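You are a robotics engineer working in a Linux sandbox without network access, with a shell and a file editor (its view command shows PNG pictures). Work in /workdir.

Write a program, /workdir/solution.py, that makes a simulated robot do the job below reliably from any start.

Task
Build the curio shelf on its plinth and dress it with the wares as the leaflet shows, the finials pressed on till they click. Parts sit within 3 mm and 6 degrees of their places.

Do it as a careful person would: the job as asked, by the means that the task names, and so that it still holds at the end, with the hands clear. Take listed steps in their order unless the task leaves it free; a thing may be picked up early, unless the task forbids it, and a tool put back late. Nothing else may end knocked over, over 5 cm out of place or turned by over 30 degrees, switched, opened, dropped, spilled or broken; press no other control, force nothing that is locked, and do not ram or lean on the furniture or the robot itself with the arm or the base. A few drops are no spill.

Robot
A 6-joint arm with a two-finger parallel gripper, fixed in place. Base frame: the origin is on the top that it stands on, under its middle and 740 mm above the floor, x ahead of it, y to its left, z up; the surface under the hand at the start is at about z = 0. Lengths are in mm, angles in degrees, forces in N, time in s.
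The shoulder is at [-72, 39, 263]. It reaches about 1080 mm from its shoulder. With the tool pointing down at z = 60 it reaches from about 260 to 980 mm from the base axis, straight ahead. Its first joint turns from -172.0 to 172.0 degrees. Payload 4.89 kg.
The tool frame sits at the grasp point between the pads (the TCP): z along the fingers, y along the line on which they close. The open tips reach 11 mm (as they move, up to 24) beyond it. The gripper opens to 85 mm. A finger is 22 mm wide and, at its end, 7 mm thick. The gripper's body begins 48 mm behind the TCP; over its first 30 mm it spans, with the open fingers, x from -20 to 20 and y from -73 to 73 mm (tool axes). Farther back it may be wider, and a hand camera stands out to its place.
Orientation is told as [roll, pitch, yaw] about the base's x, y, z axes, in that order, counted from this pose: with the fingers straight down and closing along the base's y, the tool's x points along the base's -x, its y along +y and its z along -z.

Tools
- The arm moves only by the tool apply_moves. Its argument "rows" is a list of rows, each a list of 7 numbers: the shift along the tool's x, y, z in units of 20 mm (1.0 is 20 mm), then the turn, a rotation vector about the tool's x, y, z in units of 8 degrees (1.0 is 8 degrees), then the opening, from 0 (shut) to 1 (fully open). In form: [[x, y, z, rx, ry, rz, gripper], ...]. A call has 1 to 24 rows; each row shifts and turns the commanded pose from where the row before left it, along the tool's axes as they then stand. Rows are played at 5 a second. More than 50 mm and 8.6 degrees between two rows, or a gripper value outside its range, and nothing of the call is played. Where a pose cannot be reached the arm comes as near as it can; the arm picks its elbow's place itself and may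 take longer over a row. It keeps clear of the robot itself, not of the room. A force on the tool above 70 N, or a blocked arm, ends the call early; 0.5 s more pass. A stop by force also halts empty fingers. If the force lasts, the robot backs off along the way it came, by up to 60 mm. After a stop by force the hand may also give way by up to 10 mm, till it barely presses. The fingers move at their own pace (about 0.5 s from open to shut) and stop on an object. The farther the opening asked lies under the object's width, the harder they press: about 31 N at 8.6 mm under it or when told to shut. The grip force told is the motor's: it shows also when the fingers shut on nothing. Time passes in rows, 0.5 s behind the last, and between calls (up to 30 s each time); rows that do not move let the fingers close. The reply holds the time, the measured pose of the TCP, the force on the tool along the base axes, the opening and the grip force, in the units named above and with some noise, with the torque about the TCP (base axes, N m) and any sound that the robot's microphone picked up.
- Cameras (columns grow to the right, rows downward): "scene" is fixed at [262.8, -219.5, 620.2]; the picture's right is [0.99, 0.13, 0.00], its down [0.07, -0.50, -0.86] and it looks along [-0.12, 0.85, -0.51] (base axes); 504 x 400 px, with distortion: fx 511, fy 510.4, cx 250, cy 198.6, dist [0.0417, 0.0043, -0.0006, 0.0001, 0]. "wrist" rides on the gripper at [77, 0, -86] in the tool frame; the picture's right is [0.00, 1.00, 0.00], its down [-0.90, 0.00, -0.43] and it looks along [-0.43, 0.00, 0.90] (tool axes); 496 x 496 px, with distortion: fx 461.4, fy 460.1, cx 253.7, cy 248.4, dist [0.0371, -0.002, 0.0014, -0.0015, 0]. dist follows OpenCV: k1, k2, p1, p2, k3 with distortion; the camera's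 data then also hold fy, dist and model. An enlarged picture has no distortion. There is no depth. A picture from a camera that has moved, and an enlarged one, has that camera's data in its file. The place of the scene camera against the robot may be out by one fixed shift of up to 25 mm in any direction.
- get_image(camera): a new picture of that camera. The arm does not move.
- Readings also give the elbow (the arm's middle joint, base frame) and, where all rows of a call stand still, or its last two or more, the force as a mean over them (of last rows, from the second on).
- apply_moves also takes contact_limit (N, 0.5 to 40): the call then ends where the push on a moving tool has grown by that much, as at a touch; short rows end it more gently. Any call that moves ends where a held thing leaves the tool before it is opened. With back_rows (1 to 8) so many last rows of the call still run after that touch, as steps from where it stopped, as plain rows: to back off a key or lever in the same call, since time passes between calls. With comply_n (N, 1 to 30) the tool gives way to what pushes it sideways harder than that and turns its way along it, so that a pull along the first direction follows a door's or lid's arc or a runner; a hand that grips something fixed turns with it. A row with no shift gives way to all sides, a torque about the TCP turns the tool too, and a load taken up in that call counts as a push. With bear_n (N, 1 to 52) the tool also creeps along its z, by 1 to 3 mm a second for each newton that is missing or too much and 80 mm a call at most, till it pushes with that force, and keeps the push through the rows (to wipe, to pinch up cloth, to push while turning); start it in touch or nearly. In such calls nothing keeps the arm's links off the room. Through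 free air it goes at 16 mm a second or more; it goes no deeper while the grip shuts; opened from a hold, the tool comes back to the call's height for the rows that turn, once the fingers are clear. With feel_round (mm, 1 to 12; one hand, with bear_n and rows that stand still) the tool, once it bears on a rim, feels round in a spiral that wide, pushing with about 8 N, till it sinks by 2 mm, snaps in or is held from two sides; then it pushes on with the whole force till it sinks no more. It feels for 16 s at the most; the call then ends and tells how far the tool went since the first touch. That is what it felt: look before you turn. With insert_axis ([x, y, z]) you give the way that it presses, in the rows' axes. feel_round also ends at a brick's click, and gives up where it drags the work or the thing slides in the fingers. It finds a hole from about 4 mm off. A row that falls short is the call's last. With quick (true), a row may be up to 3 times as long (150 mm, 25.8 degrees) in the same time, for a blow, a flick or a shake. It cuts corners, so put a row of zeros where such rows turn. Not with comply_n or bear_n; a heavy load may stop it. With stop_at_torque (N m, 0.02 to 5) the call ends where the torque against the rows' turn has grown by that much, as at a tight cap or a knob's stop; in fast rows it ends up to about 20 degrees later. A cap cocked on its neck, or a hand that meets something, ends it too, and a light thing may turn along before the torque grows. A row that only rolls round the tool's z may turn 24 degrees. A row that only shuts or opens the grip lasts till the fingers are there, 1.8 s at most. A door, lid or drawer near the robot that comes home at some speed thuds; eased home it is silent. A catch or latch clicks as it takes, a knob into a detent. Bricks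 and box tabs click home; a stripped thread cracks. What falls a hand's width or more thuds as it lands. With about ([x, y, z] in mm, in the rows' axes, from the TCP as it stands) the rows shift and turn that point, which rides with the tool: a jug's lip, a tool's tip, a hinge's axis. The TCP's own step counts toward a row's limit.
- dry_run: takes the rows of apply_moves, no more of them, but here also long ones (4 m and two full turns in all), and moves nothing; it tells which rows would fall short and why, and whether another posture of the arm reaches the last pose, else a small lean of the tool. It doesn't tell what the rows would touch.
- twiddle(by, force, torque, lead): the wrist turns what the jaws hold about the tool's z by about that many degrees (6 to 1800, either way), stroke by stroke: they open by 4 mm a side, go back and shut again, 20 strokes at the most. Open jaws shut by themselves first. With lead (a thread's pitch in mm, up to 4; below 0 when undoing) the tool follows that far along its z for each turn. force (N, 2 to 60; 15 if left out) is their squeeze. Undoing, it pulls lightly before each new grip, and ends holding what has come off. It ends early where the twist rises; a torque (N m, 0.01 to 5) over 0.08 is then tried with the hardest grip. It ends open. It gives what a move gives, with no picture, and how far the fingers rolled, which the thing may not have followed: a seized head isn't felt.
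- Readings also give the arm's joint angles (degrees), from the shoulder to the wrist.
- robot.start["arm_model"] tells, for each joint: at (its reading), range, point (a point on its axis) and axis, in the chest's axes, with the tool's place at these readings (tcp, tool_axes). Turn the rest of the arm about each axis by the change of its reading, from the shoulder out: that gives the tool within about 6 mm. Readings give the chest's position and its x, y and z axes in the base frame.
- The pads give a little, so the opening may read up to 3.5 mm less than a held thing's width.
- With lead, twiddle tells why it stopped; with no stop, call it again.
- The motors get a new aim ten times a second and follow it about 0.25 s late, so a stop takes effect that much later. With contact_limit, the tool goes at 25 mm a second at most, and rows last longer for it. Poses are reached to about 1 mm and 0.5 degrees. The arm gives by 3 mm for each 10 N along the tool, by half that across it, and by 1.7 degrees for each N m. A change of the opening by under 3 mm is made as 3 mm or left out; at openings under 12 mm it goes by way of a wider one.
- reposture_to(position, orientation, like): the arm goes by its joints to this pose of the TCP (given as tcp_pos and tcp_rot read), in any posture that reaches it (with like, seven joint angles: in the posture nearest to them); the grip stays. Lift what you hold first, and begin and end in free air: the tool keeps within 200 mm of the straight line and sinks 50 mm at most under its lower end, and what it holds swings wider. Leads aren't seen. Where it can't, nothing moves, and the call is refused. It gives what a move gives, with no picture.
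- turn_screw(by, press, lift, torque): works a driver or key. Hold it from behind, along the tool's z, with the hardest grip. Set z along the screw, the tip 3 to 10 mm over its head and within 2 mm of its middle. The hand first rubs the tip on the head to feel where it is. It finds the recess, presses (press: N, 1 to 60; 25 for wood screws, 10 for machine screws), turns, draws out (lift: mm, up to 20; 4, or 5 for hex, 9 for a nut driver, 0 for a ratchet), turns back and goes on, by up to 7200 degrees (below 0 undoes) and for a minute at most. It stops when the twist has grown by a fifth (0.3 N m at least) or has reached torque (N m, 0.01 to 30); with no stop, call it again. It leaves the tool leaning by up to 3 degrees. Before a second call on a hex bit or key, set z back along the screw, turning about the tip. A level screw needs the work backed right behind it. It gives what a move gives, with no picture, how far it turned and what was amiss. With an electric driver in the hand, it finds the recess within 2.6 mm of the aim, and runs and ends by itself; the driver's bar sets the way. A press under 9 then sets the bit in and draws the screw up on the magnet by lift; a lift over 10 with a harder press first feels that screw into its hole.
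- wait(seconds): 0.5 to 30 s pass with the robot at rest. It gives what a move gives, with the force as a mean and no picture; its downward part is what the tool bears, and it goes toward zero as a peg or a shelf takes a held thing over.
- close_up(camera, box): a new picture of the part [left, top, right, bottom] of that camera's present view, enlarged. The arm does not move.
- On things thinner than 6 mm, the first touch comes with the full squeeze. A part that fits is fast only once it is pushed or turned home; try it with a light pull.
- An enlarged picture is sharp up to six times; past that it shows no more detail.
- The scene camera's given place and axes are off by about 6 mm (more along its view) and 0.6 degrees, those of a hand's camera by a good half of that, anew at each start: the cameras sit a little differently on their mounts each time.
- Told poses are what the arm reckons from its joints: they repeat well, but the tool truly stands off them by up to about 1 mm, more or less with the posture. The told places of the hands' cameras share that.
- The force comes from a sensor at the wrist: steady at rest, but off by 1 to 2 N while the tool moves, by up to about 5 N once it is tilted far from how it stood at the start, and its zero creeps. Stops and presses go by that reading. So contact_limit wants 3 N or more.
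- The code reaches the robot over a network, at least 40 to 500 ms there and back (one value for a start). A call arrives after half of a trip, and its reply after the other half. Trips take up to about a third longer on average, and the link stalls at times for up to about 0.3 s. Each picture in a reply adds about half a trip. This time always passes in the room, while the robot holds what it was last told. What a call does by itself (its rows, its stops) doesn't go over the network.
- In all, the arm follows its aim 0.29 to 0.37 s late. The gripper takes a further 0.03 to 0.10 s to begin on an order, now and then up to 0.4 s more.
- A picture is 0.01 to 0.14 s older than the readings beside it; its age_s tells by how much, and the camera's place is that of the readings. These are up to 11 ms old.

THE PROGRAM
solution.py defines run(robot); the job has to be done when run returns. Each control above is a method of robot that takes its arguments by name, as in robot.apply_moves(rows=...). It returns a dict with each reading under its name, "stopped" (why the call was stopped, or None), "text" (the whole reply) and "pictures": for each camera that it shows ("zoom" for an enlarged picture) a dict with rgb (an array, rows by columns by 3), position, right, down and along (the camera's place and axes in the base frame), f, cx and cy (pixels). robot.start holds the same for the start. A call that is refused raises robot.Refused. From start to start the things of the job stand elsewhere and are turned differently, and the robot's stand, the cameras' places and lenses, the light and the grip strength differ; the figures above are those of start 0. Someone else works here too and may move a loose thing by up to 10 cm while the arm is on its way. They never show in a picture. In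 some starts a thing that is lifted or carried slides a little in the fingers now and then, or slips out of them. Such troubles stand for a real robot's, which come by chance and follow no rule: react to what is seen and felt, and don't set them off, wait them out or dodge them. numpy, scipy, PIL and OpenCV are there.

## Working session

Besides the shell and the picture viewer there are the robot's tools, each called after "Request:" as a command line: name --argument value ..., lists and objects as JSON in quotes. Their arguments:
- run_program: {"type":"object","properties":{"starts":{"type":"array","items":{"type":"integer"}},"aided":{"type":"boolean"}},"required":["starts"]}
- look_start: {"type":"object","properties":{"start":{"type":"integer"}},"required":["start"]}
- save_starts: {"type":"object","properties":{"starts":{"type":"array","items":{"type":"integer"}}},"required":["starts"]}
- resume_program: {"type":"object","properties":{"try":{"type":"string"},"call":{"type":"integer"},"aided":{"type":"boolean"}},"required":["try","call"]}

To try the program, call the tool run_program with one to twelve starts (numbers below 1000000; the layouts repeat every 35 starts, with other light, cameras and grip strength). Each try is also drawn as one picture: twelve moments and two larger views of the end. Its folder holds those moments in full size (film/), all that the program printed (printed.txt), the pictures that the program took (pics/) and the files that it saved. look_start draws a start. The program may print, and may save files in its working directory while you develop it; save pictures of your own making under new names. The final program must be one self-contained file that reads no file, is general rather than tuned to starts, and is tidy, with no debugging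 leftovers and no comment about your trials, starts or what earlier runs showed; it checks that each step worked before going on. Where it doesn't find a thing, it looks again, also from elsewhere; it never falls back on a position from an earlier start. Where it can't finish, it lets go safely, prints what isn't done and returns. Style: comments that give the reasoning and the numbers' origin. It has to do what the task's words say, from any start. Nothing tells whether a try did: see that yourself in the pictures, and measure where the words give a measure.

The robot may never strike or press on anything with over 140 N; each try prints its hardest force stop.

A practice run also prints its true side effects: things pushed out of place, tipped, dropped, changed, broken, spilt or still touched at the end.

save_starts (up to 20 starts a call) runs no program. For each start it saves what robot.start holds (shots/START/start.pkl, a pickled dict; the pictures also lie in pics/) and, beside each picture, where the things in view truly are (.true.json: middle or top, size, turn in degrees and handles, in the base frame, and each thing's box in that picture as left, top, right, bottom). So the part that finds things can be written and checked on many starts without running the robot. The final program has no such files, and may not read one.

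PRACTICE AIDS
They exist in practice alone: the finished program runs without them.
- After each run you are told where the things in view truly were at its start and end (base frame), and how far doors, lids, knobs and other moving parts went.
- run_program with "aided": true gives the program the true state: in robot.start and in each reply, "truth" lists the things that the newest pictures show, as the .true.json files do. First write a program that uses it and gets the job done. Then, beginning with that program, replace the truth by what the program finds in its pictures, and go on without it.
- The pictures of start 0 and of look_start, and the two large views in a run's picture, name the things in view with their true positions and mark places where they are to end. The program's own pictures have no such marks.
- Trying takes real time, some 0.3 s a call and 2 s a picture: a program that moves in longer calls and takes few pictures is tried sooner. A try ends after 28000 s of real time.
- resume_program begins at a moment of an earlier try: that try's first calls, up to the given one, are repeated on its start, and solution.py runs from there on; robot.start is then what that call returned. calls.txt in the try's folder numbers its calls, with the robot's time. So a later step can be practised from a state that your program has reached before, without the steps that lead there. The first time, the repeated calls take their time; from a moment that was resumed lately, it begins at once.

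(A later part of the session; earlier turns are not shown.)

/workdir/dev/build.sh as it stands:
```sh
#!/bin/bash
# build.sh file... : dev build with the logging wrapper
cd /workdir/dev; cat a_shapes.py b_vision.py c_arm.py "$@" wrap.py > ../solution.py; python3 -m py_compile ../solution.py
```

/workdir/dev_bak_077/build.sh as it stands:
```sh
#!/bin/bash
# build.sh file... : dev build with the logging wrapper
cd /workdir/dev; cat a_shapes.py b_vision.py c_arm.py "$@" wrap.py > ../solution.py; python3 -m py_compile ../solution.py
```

View /workdir/v/a.png

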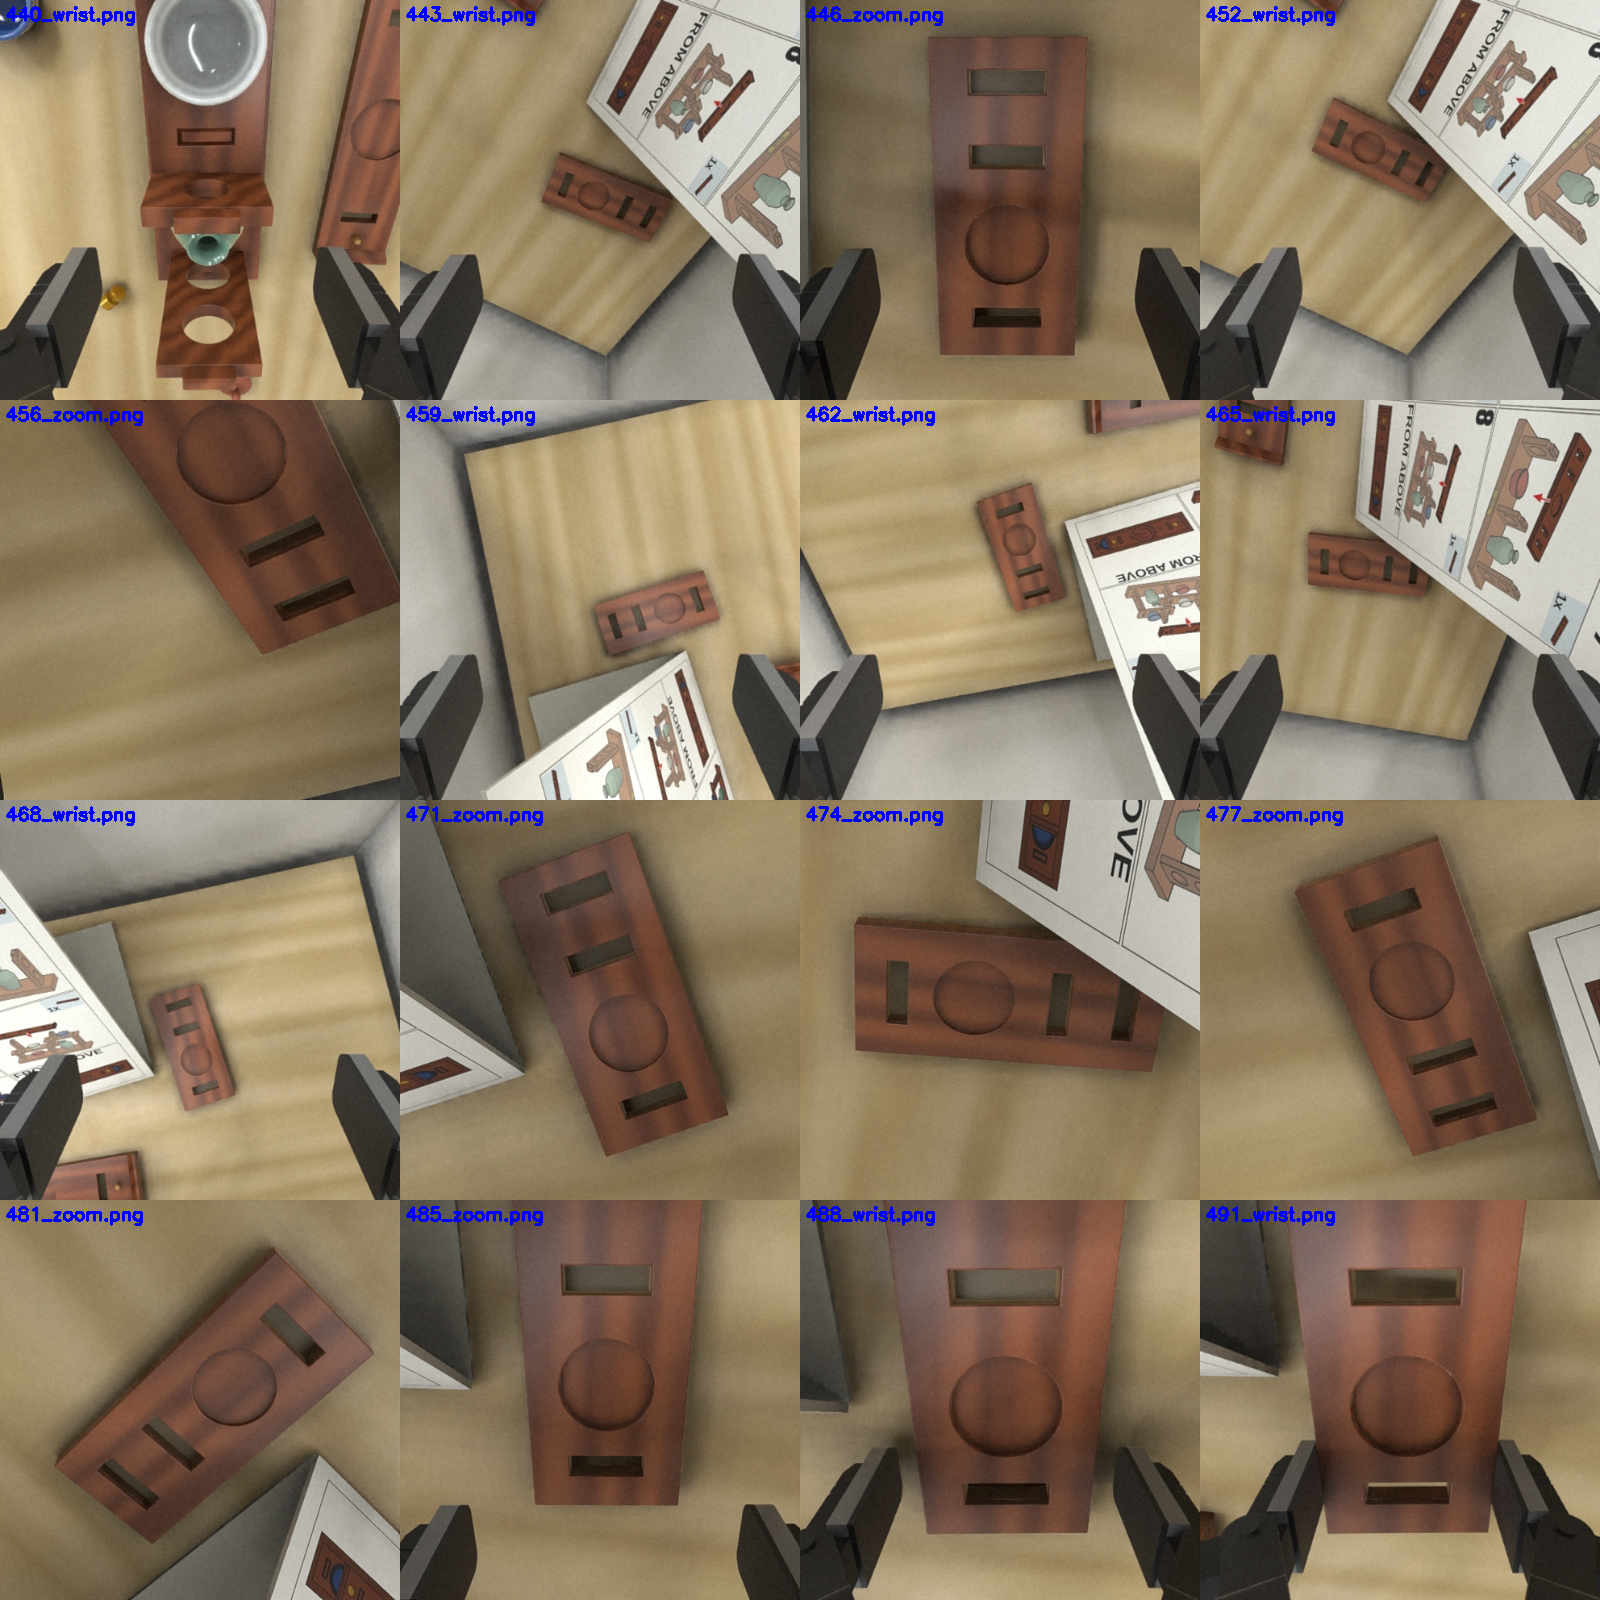

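```bash
cd /workdir/dev; ./build.sh d_world.py e_job.py; wc -l ../solution.py
```

```text
2804 ../solution.py
```

Request:
run_program --starts '[329,333,334,335,336,337,338,339,340,341,342,343]' --aided true

```text
start 329: the program ran to its end; ended at 1721 s after 945 calls; force stops 0; side effects: none; picture: runs/078_start329/film.png
truly, at the start (base frame, mm): shelf plinth middle [140.0, -652.0, 11.0], turned 8.0 degrees; medium upright middle [325.0, -280.0, 48.0], turned -86.0 degrees; medium upright middle [330.0, -344.0, 48.0], turned -86.0 degrees; tallest upright middle [321.0, -216.0, 73.0], turned -86.0 degrees; short upright middle [332.0, -376.0, 38.0], turned -86.0 degrees; tall upright middle [323.0, -248.0, 63.0], turned -86.0 degrees; short upright middle [328.0, -312.0, 38.0], turned -86.0 degrees; long shelf board middle [354.0, -765.0, 5.0], turned -87.0 degrees; top shelf board middle [405.0, -542.0, 9.0], turned -90.0 degrees; show cup middle [146.0, -534.0, 14.0], turned -90.0 degrees; show cup middle [21.0, -409.0, 14.0], turned 66.0 degrees; show cup middle [266.0, -505.0, 14.0], turned 171.0 degrees; bud vase middle [196.0, -307.0, 40.0], turned -118.0 degrees; show teapot middle [251.0, -761.0, 25.0], turned 179.0 degrees; show teapot lid middle [99.0, -830.0, 14.0], turned -146.0 degrees; brass finial middle [323.0, -515.0, 8.0], turned 3.0 degrees
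truly, at the end (base frame, mm): shelf plinth middle [140.0, -652.0, 11.0], turned 8.0 degrees; medium upright middle [21.0, -669.0, 52.0], turned 9.0 degrees; medium upright middle [139.0, -652.0, 52.0], turned -172.0 degrees; tallest upright middle [258.0, -635.0, 77.0], turned -172.0 degrees; short upright middle [190.0, -645.0, 162.0], turned -172.0 degrees; tall upright middle [48.0, -665.0, 137.0], turned -172.0 degrees; short upright middle [163.0, -649.0, 112.0], turned -172.0 degrees; long shelf board middle [92.0, -659.0, 87.0], turned 8.0 degrees; short shelf board middle [211.0, -642.0, 137.0], turned 8.0 degrees; top shelf board middle [119.0, -655.0, 191.0], turned 8.0 degrees; show cup middle [80.0, -661.0, 33.0], turned -140.0 degrees; show cup middle [96.0, -658.0, 103.0], turned 72.0 degrees; show cup middle [226.0, -640.0, 153.0], turned 79.0 degrees; bud vase middle [201.0, -643.0, 59.0], turned -7.0 degrees; show teapot middle [113.0, -656.0, 214.0], turned 8.0 degrees; show teapot lid middle [118.0, -655.0, 243.0], turned -157.0 degrees
Trying again: the long board slipped out of the fingers.
Trying again: the long board slipped out of the fingers.
Trying again: the upper short upright slipped out of the fingers.
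Trying again: the top board slipped out of the fingers.
Trying again: there is no clear way for the arm.
Trying again: the right finial slipped out of the fingers.
The shelf is built and dressed.
calls 946 real 1601 cpu 315

start 333: the program ran to its end; ended at 1345 s after 770 calls; force stops 0; side effects: none; picture: runs/078_start333/film.png
truly, at the start (base frame, mm): shelf plinth middle [146.0, -458.0, 11.0], turned -1.0 degrees; medium upright middle [409.0, -295.0, 48.0], turned -74.0 degrees; medium upright middle [426.0, -357.0, 48.0], turned -74.0 degrees; tallest upright middle [391.0, -234.0, 73.0], turned -74.0 degrees; short upright middle [435.0, -388.0, 38.0], turned -74.0 degrees; tall upright middle [400.0, -265.0, 63.0], turned -74.0 degrees; short upright middle [417.0, -326.0, 38.0], turned -74.0 degrees; long shelf board middle [257.0, -826.0, 5.0], turned 97.0 degrees; short shelf board middle [376.0, -809.0, 5.0], turned -125.0 degrees; top shelf board middle [368.0, -563.0, 9.0], turned -90.0 degrees; show cup middle [279.0, -235.0, 14.0], turned -142.0 degrees; show cup middle [141.0, -267.0, 14.0], turned 105.0 degrees; show cup middle [126.0, -350.0, 14.0], turned -107.0 degrees; bud vase middle [291.0, -322.0, 40.0], turned 111.0 degrees; show teapot middle [81.0, -753.0, 25.0], turned -22.0 degrees; show teapot lid middle [372.0, -924.0, 14.0], turned -173.0 degrees
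truly, at the end (base frame, mm): shelf plinth middle [146.0, -458.0, 11.0], turned -1.0 degrees; medium upright middle [25.0, -455.0, 52.0], turned -1.0 degrees; medium upright middle [145.0, -458.0, 52.0], turned 179.0 degrees; tallest upright middle [265.0, -460.0, 77.0], turned -2.0 degrees; short upright middle [197.0, -459.0, 162.0], turned -1.0 degrees; tall upright middle [53.0, -456.0, 137.0], turned 179.0 degrees; short upright middle [169.0, -458.0, 112.0], turned 179.0 degrees; long shelf board middle [97.0, -457.0, 87.0], turned -1.0 degrees; short shelf board middle [218.0, -460.0, 137.0], turned -1.0 degrees; top shelf board middle [125.0, -457.0, 191.0], turned 179.0 degrees; show cup middle [85.0, -456.0, 33.0], turned 145.0 degrees; show cup middle [102.0, -456.0, 103.0], turned -174.0 degrees; show cup middle [233.0, -459.0, 153.0], turned -168.0 degrees; bud vase middle [208.0, -459.0, 59.0], turned 151.0 degrees; show teapot middle [118.0, -456.0, 214.0], turned -1.0 degrees; show teapot lid middle [125.0, -457.0, 243.0], turned 171.0 degrees
The shelf is built and dressed.
calls 771 real 1333 cpu 180

start 334: the program ran to its end; ended at 1407 s after 720 calls; force stops 0; side effects: none; picture: runs/078_start334/film.png
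truly, at the start (base frame, mm): shelf plinth middle [191.0, 588.0, 11.0], turned 46.0 degrees; medium upright middle [-76.0, 472.0, 48.0], turned 44.0 degrees; medium upright middle [-30.0, 516.0, 48.0], turned 44.0 degrees; tallest upright middle [-123.0, 428.0, 73.0], turned 44.0 degrees; short upright middle [-7.0, 538.0, 38.0], turned 44.0 degrees; tall upright middle [-100.0, 450.0, 63.0], turned 44.0 degrees; short upright middle [-53.0, 494.0, 38.0], turned 44.0 degrees; long shelf board middle [364.0, 874.0, 5.0], turned 40.0 degrees; short shelf board middle [296.0, 974.0, 5.0], turned 136.0 degrees; top shelf board middle [114.0, 669.0, 9.0], turned 38.0 degrees; show cup middle [165.0, 290.0, 14.0], turned 70.0 degrees; show cup middle [373.0, 441.0, 14.0], turned -12.0 degrees; show cup middle [26.0, 426.0, 14.0], turned 35.0 degrees; bud vase middle [-32.0, 358.0, 40.0], turned 7.0 degrees; show teapot middle [385.0, 711.0, 25.0], turned -20.0 degrees; show teapot lid middle [332.0, 608.0, 14.0], turned 26.0 degrees
truly, at the end (base frame, mm): shelf plinth middle [191.0, 588.0, 11.0], turned 46.0 degrees; medium upright middle [108.0, 500.0, 52.0], turned -134.0 degrees; medium upright middle [191.0, 587.0, 52.0], turned 46.0 degrees; tallest upright middle [274.0, 674.0, 77.0], turned 46.0 degrees; short upright middle [227.0, 624.0, 162.0], turned 47.0 degrees; tall upright middle [127.0, 520.0, 137.0], turned 46.0 degrees; short upright middle [208.0, 604.0, 112.0], turned 46.0 degrees; long shelf board middle [158.0, 552.0, 87.0], turned 46.0 degrees; short shelf board middle [241.0, 639.0, 137.0], turned 47.0 degrees; top shelf board middle [177.0, 571.0, 191.0], turned 46.0 degrees; show cup middle [160.0, 556.0, 103.0], turned 155.0 degrees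; show cup middle [252.0, 650.0, 153.0], turned 23.0 degrees; bud vase middle [234.0, 632.0, 59.0], turned -26.0 degrees; show teapot middle [173.0, 567.0, 214.0], turned 46.0 degrees; show teapot lid middle [178.0, 571.0, 243.0], turned -27.0 degrees; brass finial middle [239.0, 636.0, 204.0], turned 44.0 degrees
The shelf is built and dressed.
calls 721 real 1367 cpu 188

start 335: the program ran to its end; ended at 1210 s after 744 calls; force stops 0; side effects: none; picture: runs/078_start335/film.png
truly, at the start (base frame, mm): shelf plinth middle [256.0, 624.0, 11.0], turned 36.0 degrees; medium upright middle [-27.0, 510.0, 48.0], turned 46.0 degrees; medium upright middle [17.0, 556.0, 48.0], turned 46.0 degrees; tallest upright middle [-72.0, 464.0, 73.0], turned 46.0 degrees; short upright middle [39.0, 579.0, 38.0], turned 46.0 degrees; tall upright middle [-49.0, 487.0, 63.0], turned 46.0 degrees; short upright middle [-5.0, 533.0, 38.0], turned 46.0 degrees; long shelf board middle [322.0, 845.0, 5.0], turned 45.0 degrees; short shelf board middle [247.0, 884.0, 5.0], turned 45.0 degrees; top shelf board middle [153.0, 687.0, 9.0], turned 41.0 degrees; show cup middle [283.0, 481.0, 14.0], turned 171.0 degrees; show cup middle [-101.0, 555.0, 14.0], turned 78.0 degrees; show cup middle [225.0, 409.0, 14.0], turned -43.0 degrees; bud vase middle [79.0, 473.0, 40.0], turned -180.0 degrees; show teapot middle [436.0, 837.0, 25.0], turned -138.0 degrees; show teapot lid middle [372.0, 587.0, 14.0], turned 67.0 degrees
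truly, at the end (base frame, mm): shelf plinth middle [256.0, 624.0, 11.0], turned 36.0 degrees; medium upright middle [159.0, 553.0, 52.0], turned -144.0 degrees; medium upright middle [256.0, 624.0, 52.0], turned 36.0 degrees; tallest upright middle [353.0, 694.0, 77.0], turned 36.0 degrees; short upright middle [298.0, 654.0, 162.0], turned 36.0 degrees; tall upright middle [182.0, 570.0, 137.0], turned 36.0 degrees; short upright middle [275.0, 638.0, 112.0], turned 36.0 degrees; long shelf board middle [217.0, 596.0, 87.0], turned 36.0 degrees; short shelf board middle [315.0, 666.0, 137.0], turned 36.0 degrees; top shelf board middle [240.0, 612.0, 191.0], turned 36.0 degrees; show cup middle [207.0, 589.0, 33.0], turned -174.0 degrees; show cup middle [220.0, 598.0, 103.0], turned 173.0 degrees; show cup middle [327.0, 676.0, 153.0], turned -46.0 degrees; bud vase middle [306.0, 660.0, 59.0], turned 174.0 degrees; show teapot middle [235.0, 609.0, 214.0], turned 37.0 degrees; show teapot lid middle [240.0, 612.0, 243.0], turned 31.0 degrees
Trying again: the left medium upright doesn't seem to sit well.
The shelf is built and dressed.
calls 745 real 1330 cpu 213

start 336: the program ran to its end; ended at 1603 s after 773 calls; force stops 0; side effects: none; picture: runs/078_start336/film.png
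truly, at the start (base frame, mm): shelf plinth middle [393.0, -250.0, 11.0], turned -6.0 degrees; medium upright middle [449.0, 123.0, 48.0], turned -41.0 degrees; medium upright middle [498.0, 81.0, 48.0], turned -41.0 degrees; tallest upright middle [401.0, 164.0, 73.0], turned -41.0 degrees; short upright middle [522.0, 60.0, 38.0], turned -41.0 degrees; tall upright middle [425.0, 143.0, 63.0], turned -41.0 degrees; short upright middle [474.0, 102.0, 38.0], turned -41.0 degrees; long shelf board middle [751.0, -280.0, 5.0], turned -42.0 degrees; short shelf board middle [912.0, -250.0, 5.0], turned 123.0 degrees; top shelf board middle [645.0, -56.0, 9.0], turned -48.0 degrees; show cup middle [311.0, 110.0, 14.0], turned -114.0 degrees; show cup middle [609.0, -225.0, 14.0], turned 143.0 degrees; bud vase middle [476.0, -86.0, 40.0], turned -72.0 degrees; show teapot middle [671.0, -361.0, 25.0], turned -109.0 degrees; show teapot lid middle [771.0, -477.0, 14.0], turned -15.0 degrees; brass finial middle [536.0, -442.0, 8.0], turned -97.0 degrees
truly, at the end (base frame, mm): shelf plinth middle [393.0, -250.0, 11.0], turned -6.0 degrees; medium upright middle [274.0, -238.0, 52.0], turned 175.0 degrees; medium upright middle [393.0, -250.0, 52.0], turned -5.0 degrees; tallest upright middle [513.0, -262.0, 77.0], turned -6.0 degrees; short upright middle [445.0, -254.0, 162.0], turned -6.0 degrees; tall upright middle [302.0, -240.0, 137.0], turned -6.0 degrees; short upright middle [417.0, -252.0, 112.0], turned -6.0 degrees; long shelf board middle [346.0, -245.0, 87.0], turned -6.0 degrees; short shelf board middle [466.0, -257.0, 137.0], turned -6.0 degrees; top shelf board middle [373.0, -247.0, 191.0], turned -6.0 degrees; show cup middle [350.0,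 -246.0, 103.0], turned -139.0 degrees; show cup middle [481.0, -258.0, 153.0], turned -54.0 degrees; bud vase middle [455.0, -257.0, 59.0], turned -76.0 degrees; show teapot middle [367.0, -247.0, 214.0], turned -6.0 degrees; show teapot lid middle [374.0, -248.0, 243.0], turned -58.0 degrees; brass finial middle [463.0, -256.0, 204.0], turned -167.0 degrees
Trying again: the blue cup isn't where it was.
The shelf is built and dressed.
calls 774 real 1437 cpu 203

start 337: the program ran to its end; ended at 1386 s after 781 calls; force stops 0; side effects: none; picture: runs/078_start337/film.png
truly, at the start (base frame, mm): shelf plinth middle [249.0, -610.0, 11.0], turned -92.0 degrees; medium upright middle [386.0, -338.0, 48.0], turned -93.0 degrees; medium upright middle [384.0, -402.0, 48.0], turned -93.0 degrees; tallest upright middle [389.0, -274.0, 73.0], turned -93.0 degrees; short upright middle [382.0, -434.0, 38.0], turned -93.0 degrees; tall upright middle [388.0, -306.0, 63.0], turned -93.0 degrees; short upright middle [385.0, -370.0, 38.0], turned -93.0 degrees; long shelf board middle [327.0, -864.0, 5.0], turned -86.0 degrees; short shelf board middle [450.0, -800.0, 5.0], turned -90.0 degrees; top shelf board middle [399.0, -601.0, 9.0], turned 105.0 degrees; show cup middle [252.0, -328.0, 14.0], turned -90.0 degrees; show cup middle [56.0, -417.0, 14.0], turned 146.0 degrees; show cup middle [492.0, -288.0, 14.0], turned 62.0 degrees; bud vase middle [207.0, -417.0, 40.0], turned 82.0 degrees; show teapot middle [211.0, -896.0, 25.0], turned -127.0 degrees; show teapot lid middle [150.0, -570.0, 14.0], turned -155.0 degrees
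truly, at the end (base frame, mm): shelf plinth middle [249.0, -610.0, 11.0], turned -92.0 degrees; medium upright middle [253.0, -490.0, 52.0], turned 88.0 degrees; medium upright middle [250.0, -610.0, 52.0], turned -92.0 degrees; tallest upright middle [246.0, -729.0, 77.0], turned -92.0 degrees; short upright middle [249.0, -661.0, 162.0], turned -92.0 degrees; tall upright middle [253.0, -517.0, 137.0], turned -92.0 degrees; short upright middle [250.0, -633.0, 112.0], turned -92.0 degrees; long shelf board middle [251.0, -562.0, 87.0], turned -92.0 degrees; short shelf board middle [248.0, -682.0, 137.0], turned -92.0 degrees; top shelf board middle [251.0, -589.0, 191.0], turned 88.0 degrees; show cup middle [252.0, -566.0, 103.0], turned 133.0 degrees; show cup middle [249.0, -698.0, 153.0], turned -10.0 degrees; bud vase middle [248.0, -672.0, 59.0], turned 93.0 degrees; show teapot middle [252.0, -583.0, 214.0], turned -92.0 degrees; show teapot lid middle [252.0, -590.0, 243.0], turned 154.0 degrees; brass finial middle [254.0, -499.0, 204.0], turned 129.0 degrees
Trying again: the left finial slipped out of the fingers.
The shelf is built and dressed.
calls 782 real 1439 cpu 224

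start 338: the program ran to its end; ended at 1346 s after 739 calls; force stops 0; side effects: none; picture: runs/078_start338/film.png
truly, at the start (base frame, mm): shelf plinth middle [515.0, -296.0, 11.0], turned -158.0 degrees; medium upright middle [475.0, 37.0, 48.0], turned -55.0 degrees; medium upright middle [511.0, -16.0, 48.0], turned -55.0 degrees; tallest upright middle [438.0, 90.0, 73.0], turned -55.0 degrees; short upright middle [529.0, -42.0, 38.0], turned -55.0 degrees; tall upright middle [456.0, 63.0, 63.0], turned -55.0 degrees; short upright middle [493.0, 11.0, 38.0], turned -55.0 degrees; long shelf board middle [771.0, -349.0, 5.0], turned -153.0 degrees; short shelf board middle [884.0, -247.0, 5.0], turned -45.0 degrees; top shelf board middle [705.0, -121.0, 9.0], turned -57.0 degrees; show cup middle [298.0, -234.0, 14.0], turned -135.0 degrees; show cup middle [350.0, -143.0, 14.0], turned -70.0 degrees; show cup middle [596.0, 185.0, 14.0], turned 141.0 degrees; bud vase middle [442.0, -94.0, 40.0], turned 152.0 degrees; show teapot middle [629.0, -503.0, 25.0], turned 124.0 degrees; show teapot lid middle [575.0, -426.0, 14.0], turned -5.0 degrees
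truly, at the end (base frame, mm): shelf plinth middle [515.0, -296.0, 11.0], turned -158.0 degrees; medium upright middle [626.0, -251.0, 52.0], turned -158.0 degrees; medium upright middle [515.0, -297.0, 52.0], turned 22.0 degrees; tallest upright middle [404.0, -342.0, 77.0], turned 22.0 degrees; short upright middle [468.0, -317.0, 162.0], turned 22.0 degrees; tall upright middle [600.0, -262.0, 137.0], turned 22.0 degrees; short upright middle [493.0, -306.0, 112.0], turned 22.0 degrees; long shelf board middle [560.0, -279.0, 87.0], turned -158.0 degrees; short shelf board middle [448.0, -325.0, 137.0], turned -158.0 degrees; top shelf board middle [534.0, -290.0, 191.0], turned 22.0 degrees; show cup middle [570.0, -274.0, 33.0], turned -71.0 degrees; show cup middle [556.0, -281.0, 103.0], turned -6.0 degrees; show cup middle [434.0, -331.0, 153.0], turned 147.0 degrees; bud vase middle [459.0, -319.0, 59.0], turned 50.0 degrees; show teapot middle [540.0, -288.0, 214.0], turned -158.0 degrees; show teapot lid middle [534.0, -289.0, 243.0], turned -11.0 degrees
The shelf is built and dressed.
calls 740 real 1287 cpu 170

start 339: the program ran to its end; ended at 1292 s after 726 calls; force stops 0; side effects: none; picture: runs/078_start339/film.png
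truly, at the start (base frame, mm): shelf plinth middle [270.0, -488.0, 11.0], turned -83.0 degrees; medium upright middle [389.0, -195.0, 48.0], turned -87.0 degrees; medium upright middle [392.0, -259.0, 48.0], turned -87.0 degrees; tallest upright middle [386.0, -131.0, 73.0], turned -87.0 degrees; short upright middle [394.0, -291.0, 38.0], turned -87.0 degrees; tall upright middle [388.0, -163.0, 63.0], turned -87.0 degrees; short upright middle [391.0, -227.0, 38.0], turned -87.0 degrees; long shelf board middle [233.0, -811.0, 5.0], turned 141.0 degrees; short shelf board middle [466.0, -813.0, 5.0], turned -102.0 degrees; top shelf board middle [394.0, -523.0, 9.0], turned -97.0 degrees; show cup middle [294.0, -251.0, 14.0], turned 96.0 degrees; show cup middle [133.0, -232.0, 14.0], turned 81.0 degrees; show cup middle [124.0, -356.0, 14.0], turned 176.0 degrees; bud vase middle [476.0, -183.0, 40.0], turned -180.0 degrees; show teapot middle [68.0, -616.0, 25.0], turned 165.0 degrees; show teapot lid middle [109.0, -467.0, 14.0], turned -42.0 degrees
truly, at the end (base frame, mm): shelf plinth middle [270.0, -488.0, 11.0], turned -83.0 degrees; medium upright middle [254.0, -369.0, 52.0], turned 97.0 degrees; medium upright middle [270.0, -488.0, 52.0], turned -82.0 degrees; tallest upright middle [285.0, -607.0, 77.0], turned -83.0 degrees; short upright middle [276.0, -539.0, 162.0], turned -83.0 degrees; tall upright middle [258.0, -396.0, 137.0], turned -83.0 degrees; short upright middle [273.0, -511.0, 112.0], turned -83.0 degrees; long shelf board middle [264.0, -440.0, 87.0], turned -82.0 degrees; short shelf board middle [279.0, -560.0, 137.0], turned -83.0 degrees; top shelf board middle [267.0, -467.0, 191.0], turned -83.0 degrees; show cup middle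 [264.0, -443.0, 103.0], turned 94.0 degrees; show cup middle [281.0, -575.0, 153.0], turned -164.0 degrees; bud vase middle [279.0, -549.0, 59.0], turned 158.0 degrees; show teapot middle [267.0, -461.0, 214.0], turned -83.0 degrees; show teapot lid middle [267.0, -468.0, 243.0], turned -11.0 degrees; brass finial middle [279.0, -556.0, 204.0], turned 135.0 degrees
The shelf is built and dressed.
calls 727 real 1314 cpu 177

start 340: the program ran to its end; ended at 1276 s after 760 calls; force stops 0; side effects: none; picture: runs/078_start340/film.png
truly, at the start (base frame, mm): shelf plinth middle [546.0, -152.0, 11.0], turned -43.0 degrees; medium upright middle [374.0, 107.0, 48.0], turned -30.0 degrees; medium upright middle [429.0, 75.0, 48.0], turned -30.0 degrees; tallest upright middle [318.0, 139.0, 73.0], turned -30.0 degrees; short upright middle [457.0, 59.0, 38.0], turned -30.0 degrees; tall upright middle [346.0, 123.0, 63.0], turned -30.0 degrees; short upright middle [402.0, 91.0, 38.0], turned -30.0 degrees; long shelf board middle [784.0, -306.0, 5.0], turned -68.0 degrees; short shelf board middle [948.0, -187.0, 5.0], turned -121.0 degrees; top shelf board middle [637.0, -23.0, 9.0], turned -43.0 degrees; show cup middle [417.0, -238.0, 14.0], turned -168.0 degrees; show cup middle [287.0, -126.0, 14.0], turned -127.0 degrees; show cup middle [544.0, 281.0, 14.0], turned -151.0 degrees; bud vase middle [234.0, -45.0, 40.0], turned -56.0 degrees; show teapot middle [533.0, -442.0, 25.0], turned 56.0 degrees; show teapot lid middle [715.0, -189.0, 14.0], turned -25.0 degrees
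truly, at the end (base frame, mm): shelf plinth middle [546.0, -152.0, 11.0], turned -43.0 degrees; medium upright middle [459.0, -71.0, 52.0], turned 137.0 degrees; medium upright middle [546.0, -153.0, 52.0], turned -43.0 degrees; tallest upright middle [634.0, -234.0, 77.0], turned -43.0 degrees; short upright middle [584.0, -187.0, 162.0], turned -43.0 degrees; tall upright middle [479.0, -90.0, 137.0], turned -43.0 degrees; short upright middle [564.0, -169.0, 112.0], turned -43.0 degrees; long shelf board middle [511.0, -120.0, 87.0], turned -43.0 degrees; short shelf board middle [600.0, -202.0, 137.0], turned -43.0 degrees; top shelf board middle [532.0, -139.0, 191.0], turned -43.0 degrees; show cup middle [503.0, -112.0, 33.0], turned -139.0 degrees; show cup middle [514.0, -123.0, 103.0], turned -89.0 degrees; show cup middle [611.0, -212.0, 153.0], turned 125.0 degrees; bud vase middle [592.0, -195.0, 59.0], turned 104.0 degrees; show teapot middle [527.0, -135.0, 214.0], turned -43.0 degrees; show teapot lid middle [532.0, -139.0, 243.0], turned -31.0 degrees
The shelf is built and dressed.
calls 761 real 1410 cpu 227

start 341: the program ran to its end; ended at 1107 s after 720 calls; force stops 0; side effects: none; picture: runs/078_start341/film.png
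truly, at the start (base frame, mm): shelf plinth middle [603.0, -237.0, 11.0], turned -44.0 degrees; medium upright middle [460.0, 54.0, 48.0], turned -38.0 degrees; medium upright middle [510.0, 14.0, 48.0], turned -38.0 degrees; tallest upright middle [410.0, 93.0, 73.0], turned -38.0 degrees; short upright middle [535.0, -6.0, 38.0], turned -38.0 degrees; tall upright middle [435.0, 74.0, 63.0], turned -38.0 degrees; short upright middle [485.0, 34.0, 38.0], turned -38.0 degrees; long shelf board middle [875.0, -319.0, 5.0], turned -43.0 degrees; short shelf board middle [801.0, -554.0, 5.0], turned -57.0 degrees; top shelf board middle [704.0, -143.0, 9.0], turned -35.0 degrees; show cup middle [369.0, -268.0, 14.0], turned -160.0 degrees; show cup middle [447.0, -324.0, 14.0], turned 112.0 degrees; show cup middle [639.0, 168.0, 14.0], turned 43.0 degrees; bud vase middle [383.0, -151.0, 40.0], turned 30.0 degrees; show teapot middle [621.0, -601.0, 25.0], turned 179.0 degrees; show teapot lid middle [812.0, -439.0, 14.0], turned -147.0 degrees
truly, at the end (base frame, mm): shelf plinth middle [603.0, -237.0, 11.0], turned -44.0 degrees; medium upright middle [517.0, -153.0, 52.0], turned 136.0 degrees; medium upright middle [604.0, -237.0, 52.0], turned -44.0 degrees; tallest upright middle [689.0, -321.0, 77.0], turned -44.0 degrees; short upright middle [641.0, -272.0, 162.0], turned -44.0 degrees; tall upright middle [538.0, -172.0, 137.0], turned -45.0 degrees; short upright middle [620.0, -253.0, 112.0], turned -44.0 degrees; long shelf board middle [569.0, -203.0, 87.0], turned -44.0 degrees; short shelf board middle [655.0, -288.0, 137.0], turned -45.0 degrees; top shelf board middle [589.0, -222.0, 191.0], turned -44.0 degrees; show cup middle [560.0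, -194.0, 33.0], turned -125.0 degrees; show cup middle [572.0, -206.0, 103.0], turned -72.0 degrees; bud vase middle [647.0, -280.0, 59.0], turned 45.0 degrees; show teapot middle [585.0, -217.0, 214.0], turned -45.0 degrees; show teapot lid middle [589.0, -222.0, 243.0], turned -142.0 degrees; brass finial middle [653.0, -285.0, 204.0], turned 151.0 degrees
The shelf is built and dressed.
calls 721 real 1173 cpu 169

start 342: the program ran to its end; ended at 1319 s after 769 calls; force stops 0; side effects: none; picture: runs/078_start342/film.png
truly, at the start (base frame, mm): shelf plinth middle [262.0, -525.0, 11.0], turned -99.0 degrees; medium upright middle [385.0, -234.0, 48.0], turned -90.0 degrees; medium upright middle [385.0, -298.0, 48.0], turned -90.0 degrees; tallest upright middle [385.0, -170.0, 73.0], turned -90.0 degrees; short upright middle [385.0, -330.0, 38.0], turned -90.0 degrees; tall upright middle [385.0, -202.0, 63.0], turned -90.0 degrees; short upright middle [385.0, -266.0, 38.0], turned -90.0 degrees; long shelf board middle [268.0, -797.0, 5.0], turned -117.0 degrees; short shelf board middle [397.0, -766.0, 5.0], turned -75.0 degrees; top shelf board middle [420.0, -492.0, 9.0], turned 81.0 degrees; show cup middle [468.0, -95.0, 14.0], turned 79.0 degrees; show cup middle [88.0, -237.0, 14.0], turned 24.0 degrees; show cup middle [262.0, -281.0, 14.0], turned -155.0 degrees; bud vase middle [176.0, -310.0, 40.0], turned -88.0 degrees; show teapot middle [117.0, -515.0, 25.0], turned 141.0 degrees; show teapot lid middle [70.0, -665.0, 14.0], turned 131.0 degrees
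truly, at the end (base frame, mm): shelf plinth middle [262.0, -525.0, 11.0], turned -99.0 degrees; medium upright middle [281.0, -407.0, 52.0], turned 81.0 degrees; medium upright middle [262.0, -525.0, 52.0], turned -100.0 degrees; tallest upright middle [243.0, -644.0, 77.0], turned -99.0 degrees; short upright middle [254.0, -576.0, 162.0], turned -99.0 degrees; tall upright middle [277.0, -435.0, 137.0], turned -99.0 degrees; short upright middle [258.0, -549.0, 112.0], turned -99.0 degrees; long shelf board middle [270.0, -478.0, 87.0], turned -99.0 degrees; short shelf board middle [250.0, -597.0, 137.0], turned -99.0 degrees; top shelf board middle [265.0, -505.0, 191.0], turned 81.0 degrees; show cup middle [272.0, -466.0, 33.0], turned 20.0 degrees; show cup middle [269.0, -482.0, 103.0], turned 14.0 degrees; show cup middle [248.0, -612.0, 153.0], turned -15.0 degrees; bud vase middle [252.0, -587.0, 59.0], turned -59.0 degrees; show teapot middle [266.0, -499.0, 214.0], turned -99.0 degrees; show teapot lid middle [265.0, -506.0, 243.0], turned 152.0 degrees
The shelf is built and dressed.
calls 770 real 1370 cpu 206

start 343: the program ran to its end; ended at 1406 s after 886 calls; force stops 0; side effects: none; picture: runs/078_start343/film.png
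truly, at the start (base frame, mm): shelf plinth middle [245.0, 592.0, 11.0], turned 42.0 degrees; medium upright middle [-64.0, 506.0, 48.0], turned 38.0 degrees; medium upright middle [-13.0, 545.0, 48.0], turned 38.0 degrees; short upright middle [13.0, 565.0, 38.0], turned 38.0 degrees; tall upright middle [-89.0, 487.0, 63.0], turned 38.0 degrees; short upright middle [-38.0, 526.0, 38.0], turned 38.0 degrees; long shelf board middle [392.0, 830.0, 5.0], turned 21.0 degrees; short shelf board middle [279.0, 976.0, 5.0], turned 135.0 degrees; top shelf board middle [120.0, 698.0, 9.0], turned 45.0 degrees; show cup middle [228.0, 303.0, 14.0], turned 55.0 degrees; show cup middle [296.0, 373.0, 14.0], turned 148.0 degrees; show cup middle [118.0, 385.0, 14.0], turned -137.0 degrees; bud vase middle [92.0, 272.0, 40.0], turned -135.0 degrees; show teapot middle [530.0, 597.0, 25.0], turned 144.0 degrees; show teapot lid middle [363.0, 517.0, 14.0], turned 170.0 degrees; brass finial middle [461.0, 699.0, 8.0], turned -88.0 degrees
truly, at the end (base frame, mm): shelf plinth middle [245.0, 592.0, 11.0], turned 42.0 degrees; medium upright middle [155.0, 513.0, 52.0], turned -138.0 degrees; medium upright middle [245.0, 593.0, 52.0], turned 41.0 degrees; tallest upright middle [335.0, 672.0, 77.0], turned 42.0 degrees; short upright middle [283.0, 627.0, 162.0], turned 42.0 degrees; tall upright middle [176.0, 532.0, 137.0], turned 42.0 degrees; short upright middle [262.0, 609.0, 112.0], turned 41.0 degrees; long shelf board middle [209.0, 561.0, 87.0], turned 42.0 degrees; short shelf board middle [299.0, 641.0, 137.0], turned 41.0 degrees; top shelf board middle [230.0, 579.0, 191.0], turned 42.0 degrees; show cup middle [200.0, 554.0, 33.0], turned 94.0 degrees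; show cup middle [212.0, 564.0, 103.0], turned -39.0 degrees; show cup middle [311.0, 651.0, 153.0], turned -128.0 degrees; bud vase middle [292.0, 634.0, 59.0], turned -38.0 degrees; show teapot middle [225.0, 576.0, 214.0], turned 41.0 degrees; show teapot lid middle [230.0, 581.0, 243.0], turned 171.0 degrees
The shelf is built and dressed.
calls 887 real 1337 cpu 171
```

```bash
cd /workdir/dev; cp ../final_077.py ../solution.py; python3 ok3.py 078; cd ../runs; grep -n -B12 -A6 "no clear way" 078_start329/trace.txt | cut -c1-200; echo; grep -n -B16 -A3 "doesn't seem to sit well" 078_start335/trace.txt 076_start320/trace.txt 076_start317/trace.txt 076_start316/trace.txt | grep -v "feel" | cut -c1-200
```

```text
078_start329 worst 2.2 brass finial@70 MISSING
078_start333 worst 2.1 brass finial@-110 MISSING; brass finial@70 MISSING
078_start334 worst 2.7 show teapot lid@-20 [-1.3 -2.4 -0.2] tilt 0 yaw 0 (call 720/721); brass finial@-110 MISSING; brass finial@70 MISSING
078_start335 worst 0.9 brass finial@-110 MISSING; brass finial@70 MISSING
078_start336 worst 1.3 brass finial@-110 MISSING
078_start337 worst 2.6 brass finial@-110 MISSING; brass finial@70 MISSING
078_start338 worst 2.2 brass finial@-110 MISSING; brass finial@70 MISSING
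078_start339 worst 1.4 brass finial@-110 MISSING; brass finial@70 MISSING
078_start340 worst 1.5 
078_start341 worst 1.8 brass finial@-110 MISSING; brass finial@70 MISSING
078_start342 worst 1.0 brass finial@-110 MISSING; brass finial@70 MISSING
078_start343 worst 2.2 brass finial@70 MISSING
514-[687]  down 0.03 [-0.05  0.24 -0.03  0.3  -0.17  0.46] [-0.33 -0.02  3.33] 12
515-[690]  shelf [-0.  0.  0. -0.  0. -0.] 0.00 0.00 0.00
516-[690]  placed [ 0.24  0.16 -0.42 -0.15 -0.21 -0.38] 0.98 0.9877852 716.96
517-[693]  refit left finial [ 0.03  0.2   0.1  -0.57  0.   -0.  ] 0.86 1.0 102.84
518-[693]  refit right finial [ 0.05 -0.17 -0.11  0.13 -0.    0.  ] 0.84 1.0 106.97
519-[693]   check plinth 1.13 0.88 0.99633545 435.21
520-[693] == left finial put_aside [ 311.59 -517.95    7.48] [ 160.93 -459.03    0.  ] [ 17. 122. 119.] [ -11.  143. -103.]
521-[696]  refit left finial [0.09 0.44 0.54 0.34 0.   0.  ] 0.98 0.9274363 80.07
522-[699]  refit left finial [-0.18  0.01 -0.32  0.16  0.01  0.  ] 0.86 0.93466944 77.03
523-[699]  at grip [-0.1  -0.34 -0.82 -0.13 -0.09 -0.17]
524-[700]  gap 14.80 15 [0.97 1.08 0.6 ]
525-[702]  held [-0.09  0.2  -0.1   0.04  0.12  0.06] 0.80 0.88639766 35.99
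526:[702] TROUBLE there is no clear way for the arm 
527-[704]  held [-0.02  0.1  -0.03  0.01  0.03  0.03] 0.56 0.9086093 33.20
528-[709]  held [-0.17 -0.09  0.06 -0.04  0.21 -0.02] 1.00 0.9301321 34.59
529-[710] stop stopped in row 16: the force on the tool changed by as much as was asked; the commanded po [ 158.48 -381.55   23.68] [1.1 1.4 1.6] 14.80
530-[710]  aside [-0.32 -0.44  0.93 -0.09 -0.17 -0.06] [1.1 1.4 1.6]
531-[713]  refit left finial [ 0.27  0.39  0.05  0.01  0.01 -0.2 ] 0.95 0.9860866 80.08
532-[716]  refit left finial [ 0.84  0.17 -0.06  0.01  0.01  0.02] 0.84 1.0 80.06

078_start335/trace.txt-24-[87]  held [-0.12  0.48  0.08  0.01 -0.07 -0.13] 0.97 0.9352502 332.63
078_start335/trace.txt-25-[91]  held [ 0.84  0.05 -1.27  0.06  0.11  0.04] 0.83 1.0 329.85
078_start335/trace.txt-26-[91]  shelf [ 0.4  -0.41 -0.09  0.   -0.   -0.05] 0.94 1.0 434.64
078_start335/trace.txt-27-[91]  miss [ 1.17 -0.13 16.86  0.31  0.18  0.2 ]
078_start335/trace.txt-28-[93]  held [-0.15  0.1  -0.35  0.08  0.19  0.02] 0.86 1.0 332.84
078_start335/trace.txt-29-[93]  shelf [ 0.24  0.08  0.15 -0.   -0.    0.  ] 0.99 0.98774207 381.49
078_start335/trace.txt-30-[93]  miss [-0.66  0.79  0.1   0.    0.54 -0.29]
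078_start335/trace.txt-31-[95]  held [-0.03 -0.03 -0.05 -0.03  0.15 -0.04] 0.86 1.0 332.45
078_start335/trace.txt-32-[95]  shelf [-0.28 -0.    0.03 -0.   -0.01 -0.  ] 0.94 0.99415106 375.48
078_start335/trace.txt-33-[95]  miss [-0.92 -0.3  -0.05 -0.28  0.25  0.17]
078_start335/trace.txt-37-[108]  down 0.80 [ 0.89  0.68 -0.8   0.14  0.07 -0.08] [-0.55 -0.77  2.73] 12
078_start335/trace.txt-38-[111]  shelf [-0.05  0.06 -0.09  0.   -0.   -0.05] 0.90 0.99749666 728.70
078_start335/trace.txt-39-[111]  placed [-0.32  0.21 -0.08  0.02  0.05  0.4 ] 0.70 1.0 355.62
078_start335/trace.txt:40:[111] TROUBLE the left medium upright doesn't seem to sit well 
078_start335/trace.txt-41-[124] near left medium upright [157.74 554.88  51.74] 4
078_start335/trace.txt-42-[124]   check plinth 0.23 0.90 0.9990656 4428.46
078_start335/trace.txt-43-[124]   anyhow [157.39 555.15  51.84] [0. 0. 1.] 0.84 1.0 1195.48 True
--
076_start320/trace.txt-20-[79]  refit left medium upright [ 0.06 -0.17 -0.61 -0.02  0.08 -0.02] 0.95 0.90566677 354.76
076_start320/trace.txt-21-[82]  refit left medium upright [-0.17  0.06  0.07 -0.03  0.02 -0.23] 1.00 0.91241693 305.67
076_start320/trace.txt-22-[82]  at grip [ 0.46 -0.02  0.05 -0.05 -0.2  -0.13]
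076_start320/trace.txt-23-[83]  gap 58.00 58 [-0.04  0.53  0.84]
076_start320/trace.txt-24-[85]  held [ 0.63 -0.02 -0.23 -0.11 -0.38  0.11] 0.91 0.9358704 330.27
076_start320/trace.txt-25-[89]  held [ 0.14  0.06 -0.09 -0.15 -0.05  0.04] 0.86 0.9979437 330.09
076_start320/trace.txt-26-[89]  shelf [ 0.02  0.28 -0.41 -0.   -0.01 -0.04] 0.87 1.0 446.93
076_start320/trace.txt-27-[89]  miss [-0.69  0.07 17.88  0.16  0.22  0.35]
076_start320/trace.txt-28-[91]  held [ 0.17  0.   -0.04 -0.1  -0.21 -0.05] 0.82 0.99772227 330.25
076_start320/trace.txt-29-[91]  shelf [-0.09 -0.06 -0.25 -0.   -0.01  0.04] 0.87 0.989762 418.12
076_start320/trace.txt-30-[91]  miss [-0.33 -0.41  1.13 -0.35 -0.27 -0.24]
076_start320/trace.txt-33-[104]  down 0.08 [ 0.3  -0.38 -0.09 -0.06 -0.02  0.16] [-0.09  0.11  2.98] 12
076_start320/trace.txt-34-[107]  shelf [ 0.15 -0.06  0.17 -0.   -0.01 -0.05] 0.91 1.0 783.91
076_start320/trace.txt-35-[107]  placed [-0.52 -0.46 -0.04 -0.02  0.02  0.16] 0.68 1.0 355.86
076_start320/trace.txt:36:[107] TROUBLE the left medium upright doesn't seem to sit well 
076_start320/trace.txt-37-[120] near left medium upright [ 504.95 -141.85   51.32] 4
076_start320/trace.txt-38-[120]   check plinth 0.53 0.84 0.99825597 4576.55
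076_start320/trace.txt-39-[120]   anyhow [ 505.19 -141.3    51.41] [-0.  0.  1.] 0.75 1.0 1508.96 True
--
076_start317/trace.txt-613-[929]  gap 12.80 12 [-0.91  0.44  1.37]
076_start317/trace.txt-614-[931]  held [-0.33  0.11 -0.11  0.24  0.36 -0.01] 0.96 0.9746582 94.73
076_start317/trace.txt-615-[934]  held [-0.13  0.04 -0.18  0.03  0.03 -0.01] 0.86 0.9784407 59.31
076_start317/trace.txt-616-[934]  shelf [ 0.23 -0.08  0.08  0.   -0.02  0.01] 0.93 0.9937022 1090.64
076_start317/trace.txt-617-[934]  bearer [-0.09 -0.32 -0.07 -0.    0.01 -0.2 ] 0.81 0.99999917 414.99
076_start317/trace.txt-618-[934]  miss [-0.54  0.58 15.63 -0.02 -0.05 -0.  ]
076_start317/trace.txt-619-[936]  held [-0.05  0.04  0.    0.07  0.06 -0.  ] 0.93 0.9839787 74.50
076_start317/trace.txt-620-[936]  shelf [-0.12 -0.32 -0.02 -0.   -0.03 -0.02] 0.95 0.9946498 1159.95
076_start317/trace.txt-621-[936]  bearer [-0.07  0.1  -0.12  0.    0.   -0.14] 0.89 0.9989875 353.15
076_start317/trace.txt-622-[936]  miss [-0.47  0.61 -1.3   0.03  0.   -0.  ]
076_start317/trace.txt-625-[950]  down -0.97 [ 0.47 -0.55  0.86  0.1  -0.03  0.02] [0.25 0.05 4.14] 13
076_start317/trace.txt-626-[953]  shelf [ 0.61  0.27 -0.02 -0.01 -0.02 -0.09] 0.90 0.98902035 1559.09
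076_start317/trace.txt-627-[953]  bearer [ 0.14  0.03 -0.19  0.    0.   -0.05] 0.84 1.0 383.63
076_start317/trace.txt-628-[953]  placed [-0.29 -0.08  0.22  4.14  0.21 -0.  ] 0.93 1.0 84.34
076_start317/trace.txt:629:[953] TROUBLE the lid doesn't seem to sit well 
076_start317/trace.txt-630-[966] near lid [ 150.68 -636.2   243.85] 4
076_start317/trace.txt-631-[966]   check plinth 1.12 0.88 0.9897373 2776.74
076_start317/trace.txt-632-[966]   anyhow [ 150.32 -636.85  242.93] [-0.   -0.01  1.  ] 0.74 1.0 523.63 True
--
076_start316/trace.txt-294-[465]  gap 47.30 48 [ 0.54 -0.32  0.72]
076_start316/trace.txt-295-[467]  held [ 0.38  0.25 -0.14  0.18  0.05  0.  ] 0.93 0.9358614 227.61
076_start316/trace.txt-296-[470]  held [ 0.01  0.2   0.54 -0.08 -0.15  0.  ] 0.92 0.9357418 195.20
076_start316/trace.txt-297-[470]  shelf [ 1.34 -0.42 -0.45  0.01  0.02  0.06] 0.79 0.97677594 552.62
076_start316/trace.txt-298-[470]  bearer [-0.22  0.06 -0.11 -0.    0.01  0.04] 0.96 0.9689984 267.96
076_start316/trace.txt-299-[470]  miss [ 0.02  0.06 18.21 -0.09 -0.05  0.  ]
076_start316/trace.txt-300-[472]  held [-0.25  0.09  0.16  0.17  0.19  0.01] 0.90 0.92169 151.29
076_start316/trace.txt-301-[472]  shelf [-0.1  -0.34 -0.35  0.    0.01  0.12] 0.70 1.0 372.45
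076_start316/trace.txt-302-[472]  bearer [ 0.02  0.01  0.08  0.   -0.   -0.01] 0.98 0.9839939 265.87
076_start316/trace.txt-303-[472]  miss [-0.1   0.21  1.04  0.06  0.16 -0.  ]
076_start316/trace.txt-306-[479]  down 1.33 [-0.03 -0.25 -1.36  0.02 -0.17 -0.02] [0.22 0.74 4.2 ] 6
076_start316/trace.txt-307-[482]  shelf [-0.16  0.39  0.03  0.01  0.01  0.02] 0.78 0.99027234 996.95
076_start316/trace.txt-308-[482]  bearer [ 0.02 -0.06  0.06  0.    0.   -0.03] 0.81 0.9984732 358.08
076_start316/trace.txt-309-[482]  placed [ 0.28 -3.    2.43 -7.65 -0.48  0.  ] 0.86 0.9644627 297.66
076_start316/trace.txt:310:[482] TROUBLE the blue cup doesn't seem to sit well 
076_start316/trace.txt-311-[495] near blue cup [ -25.78 -601.76  154.77] 4
076_start316/trace.txt-312-[495]   check plinth 1.89 0.73 0.9991578 2069.07
076_start316/trace.txt-313-[495]   anyhow [ -24.84 -603.23  152.94] [ 0. -0.  1.] 0.89 0.95619863 1142.90 True
```

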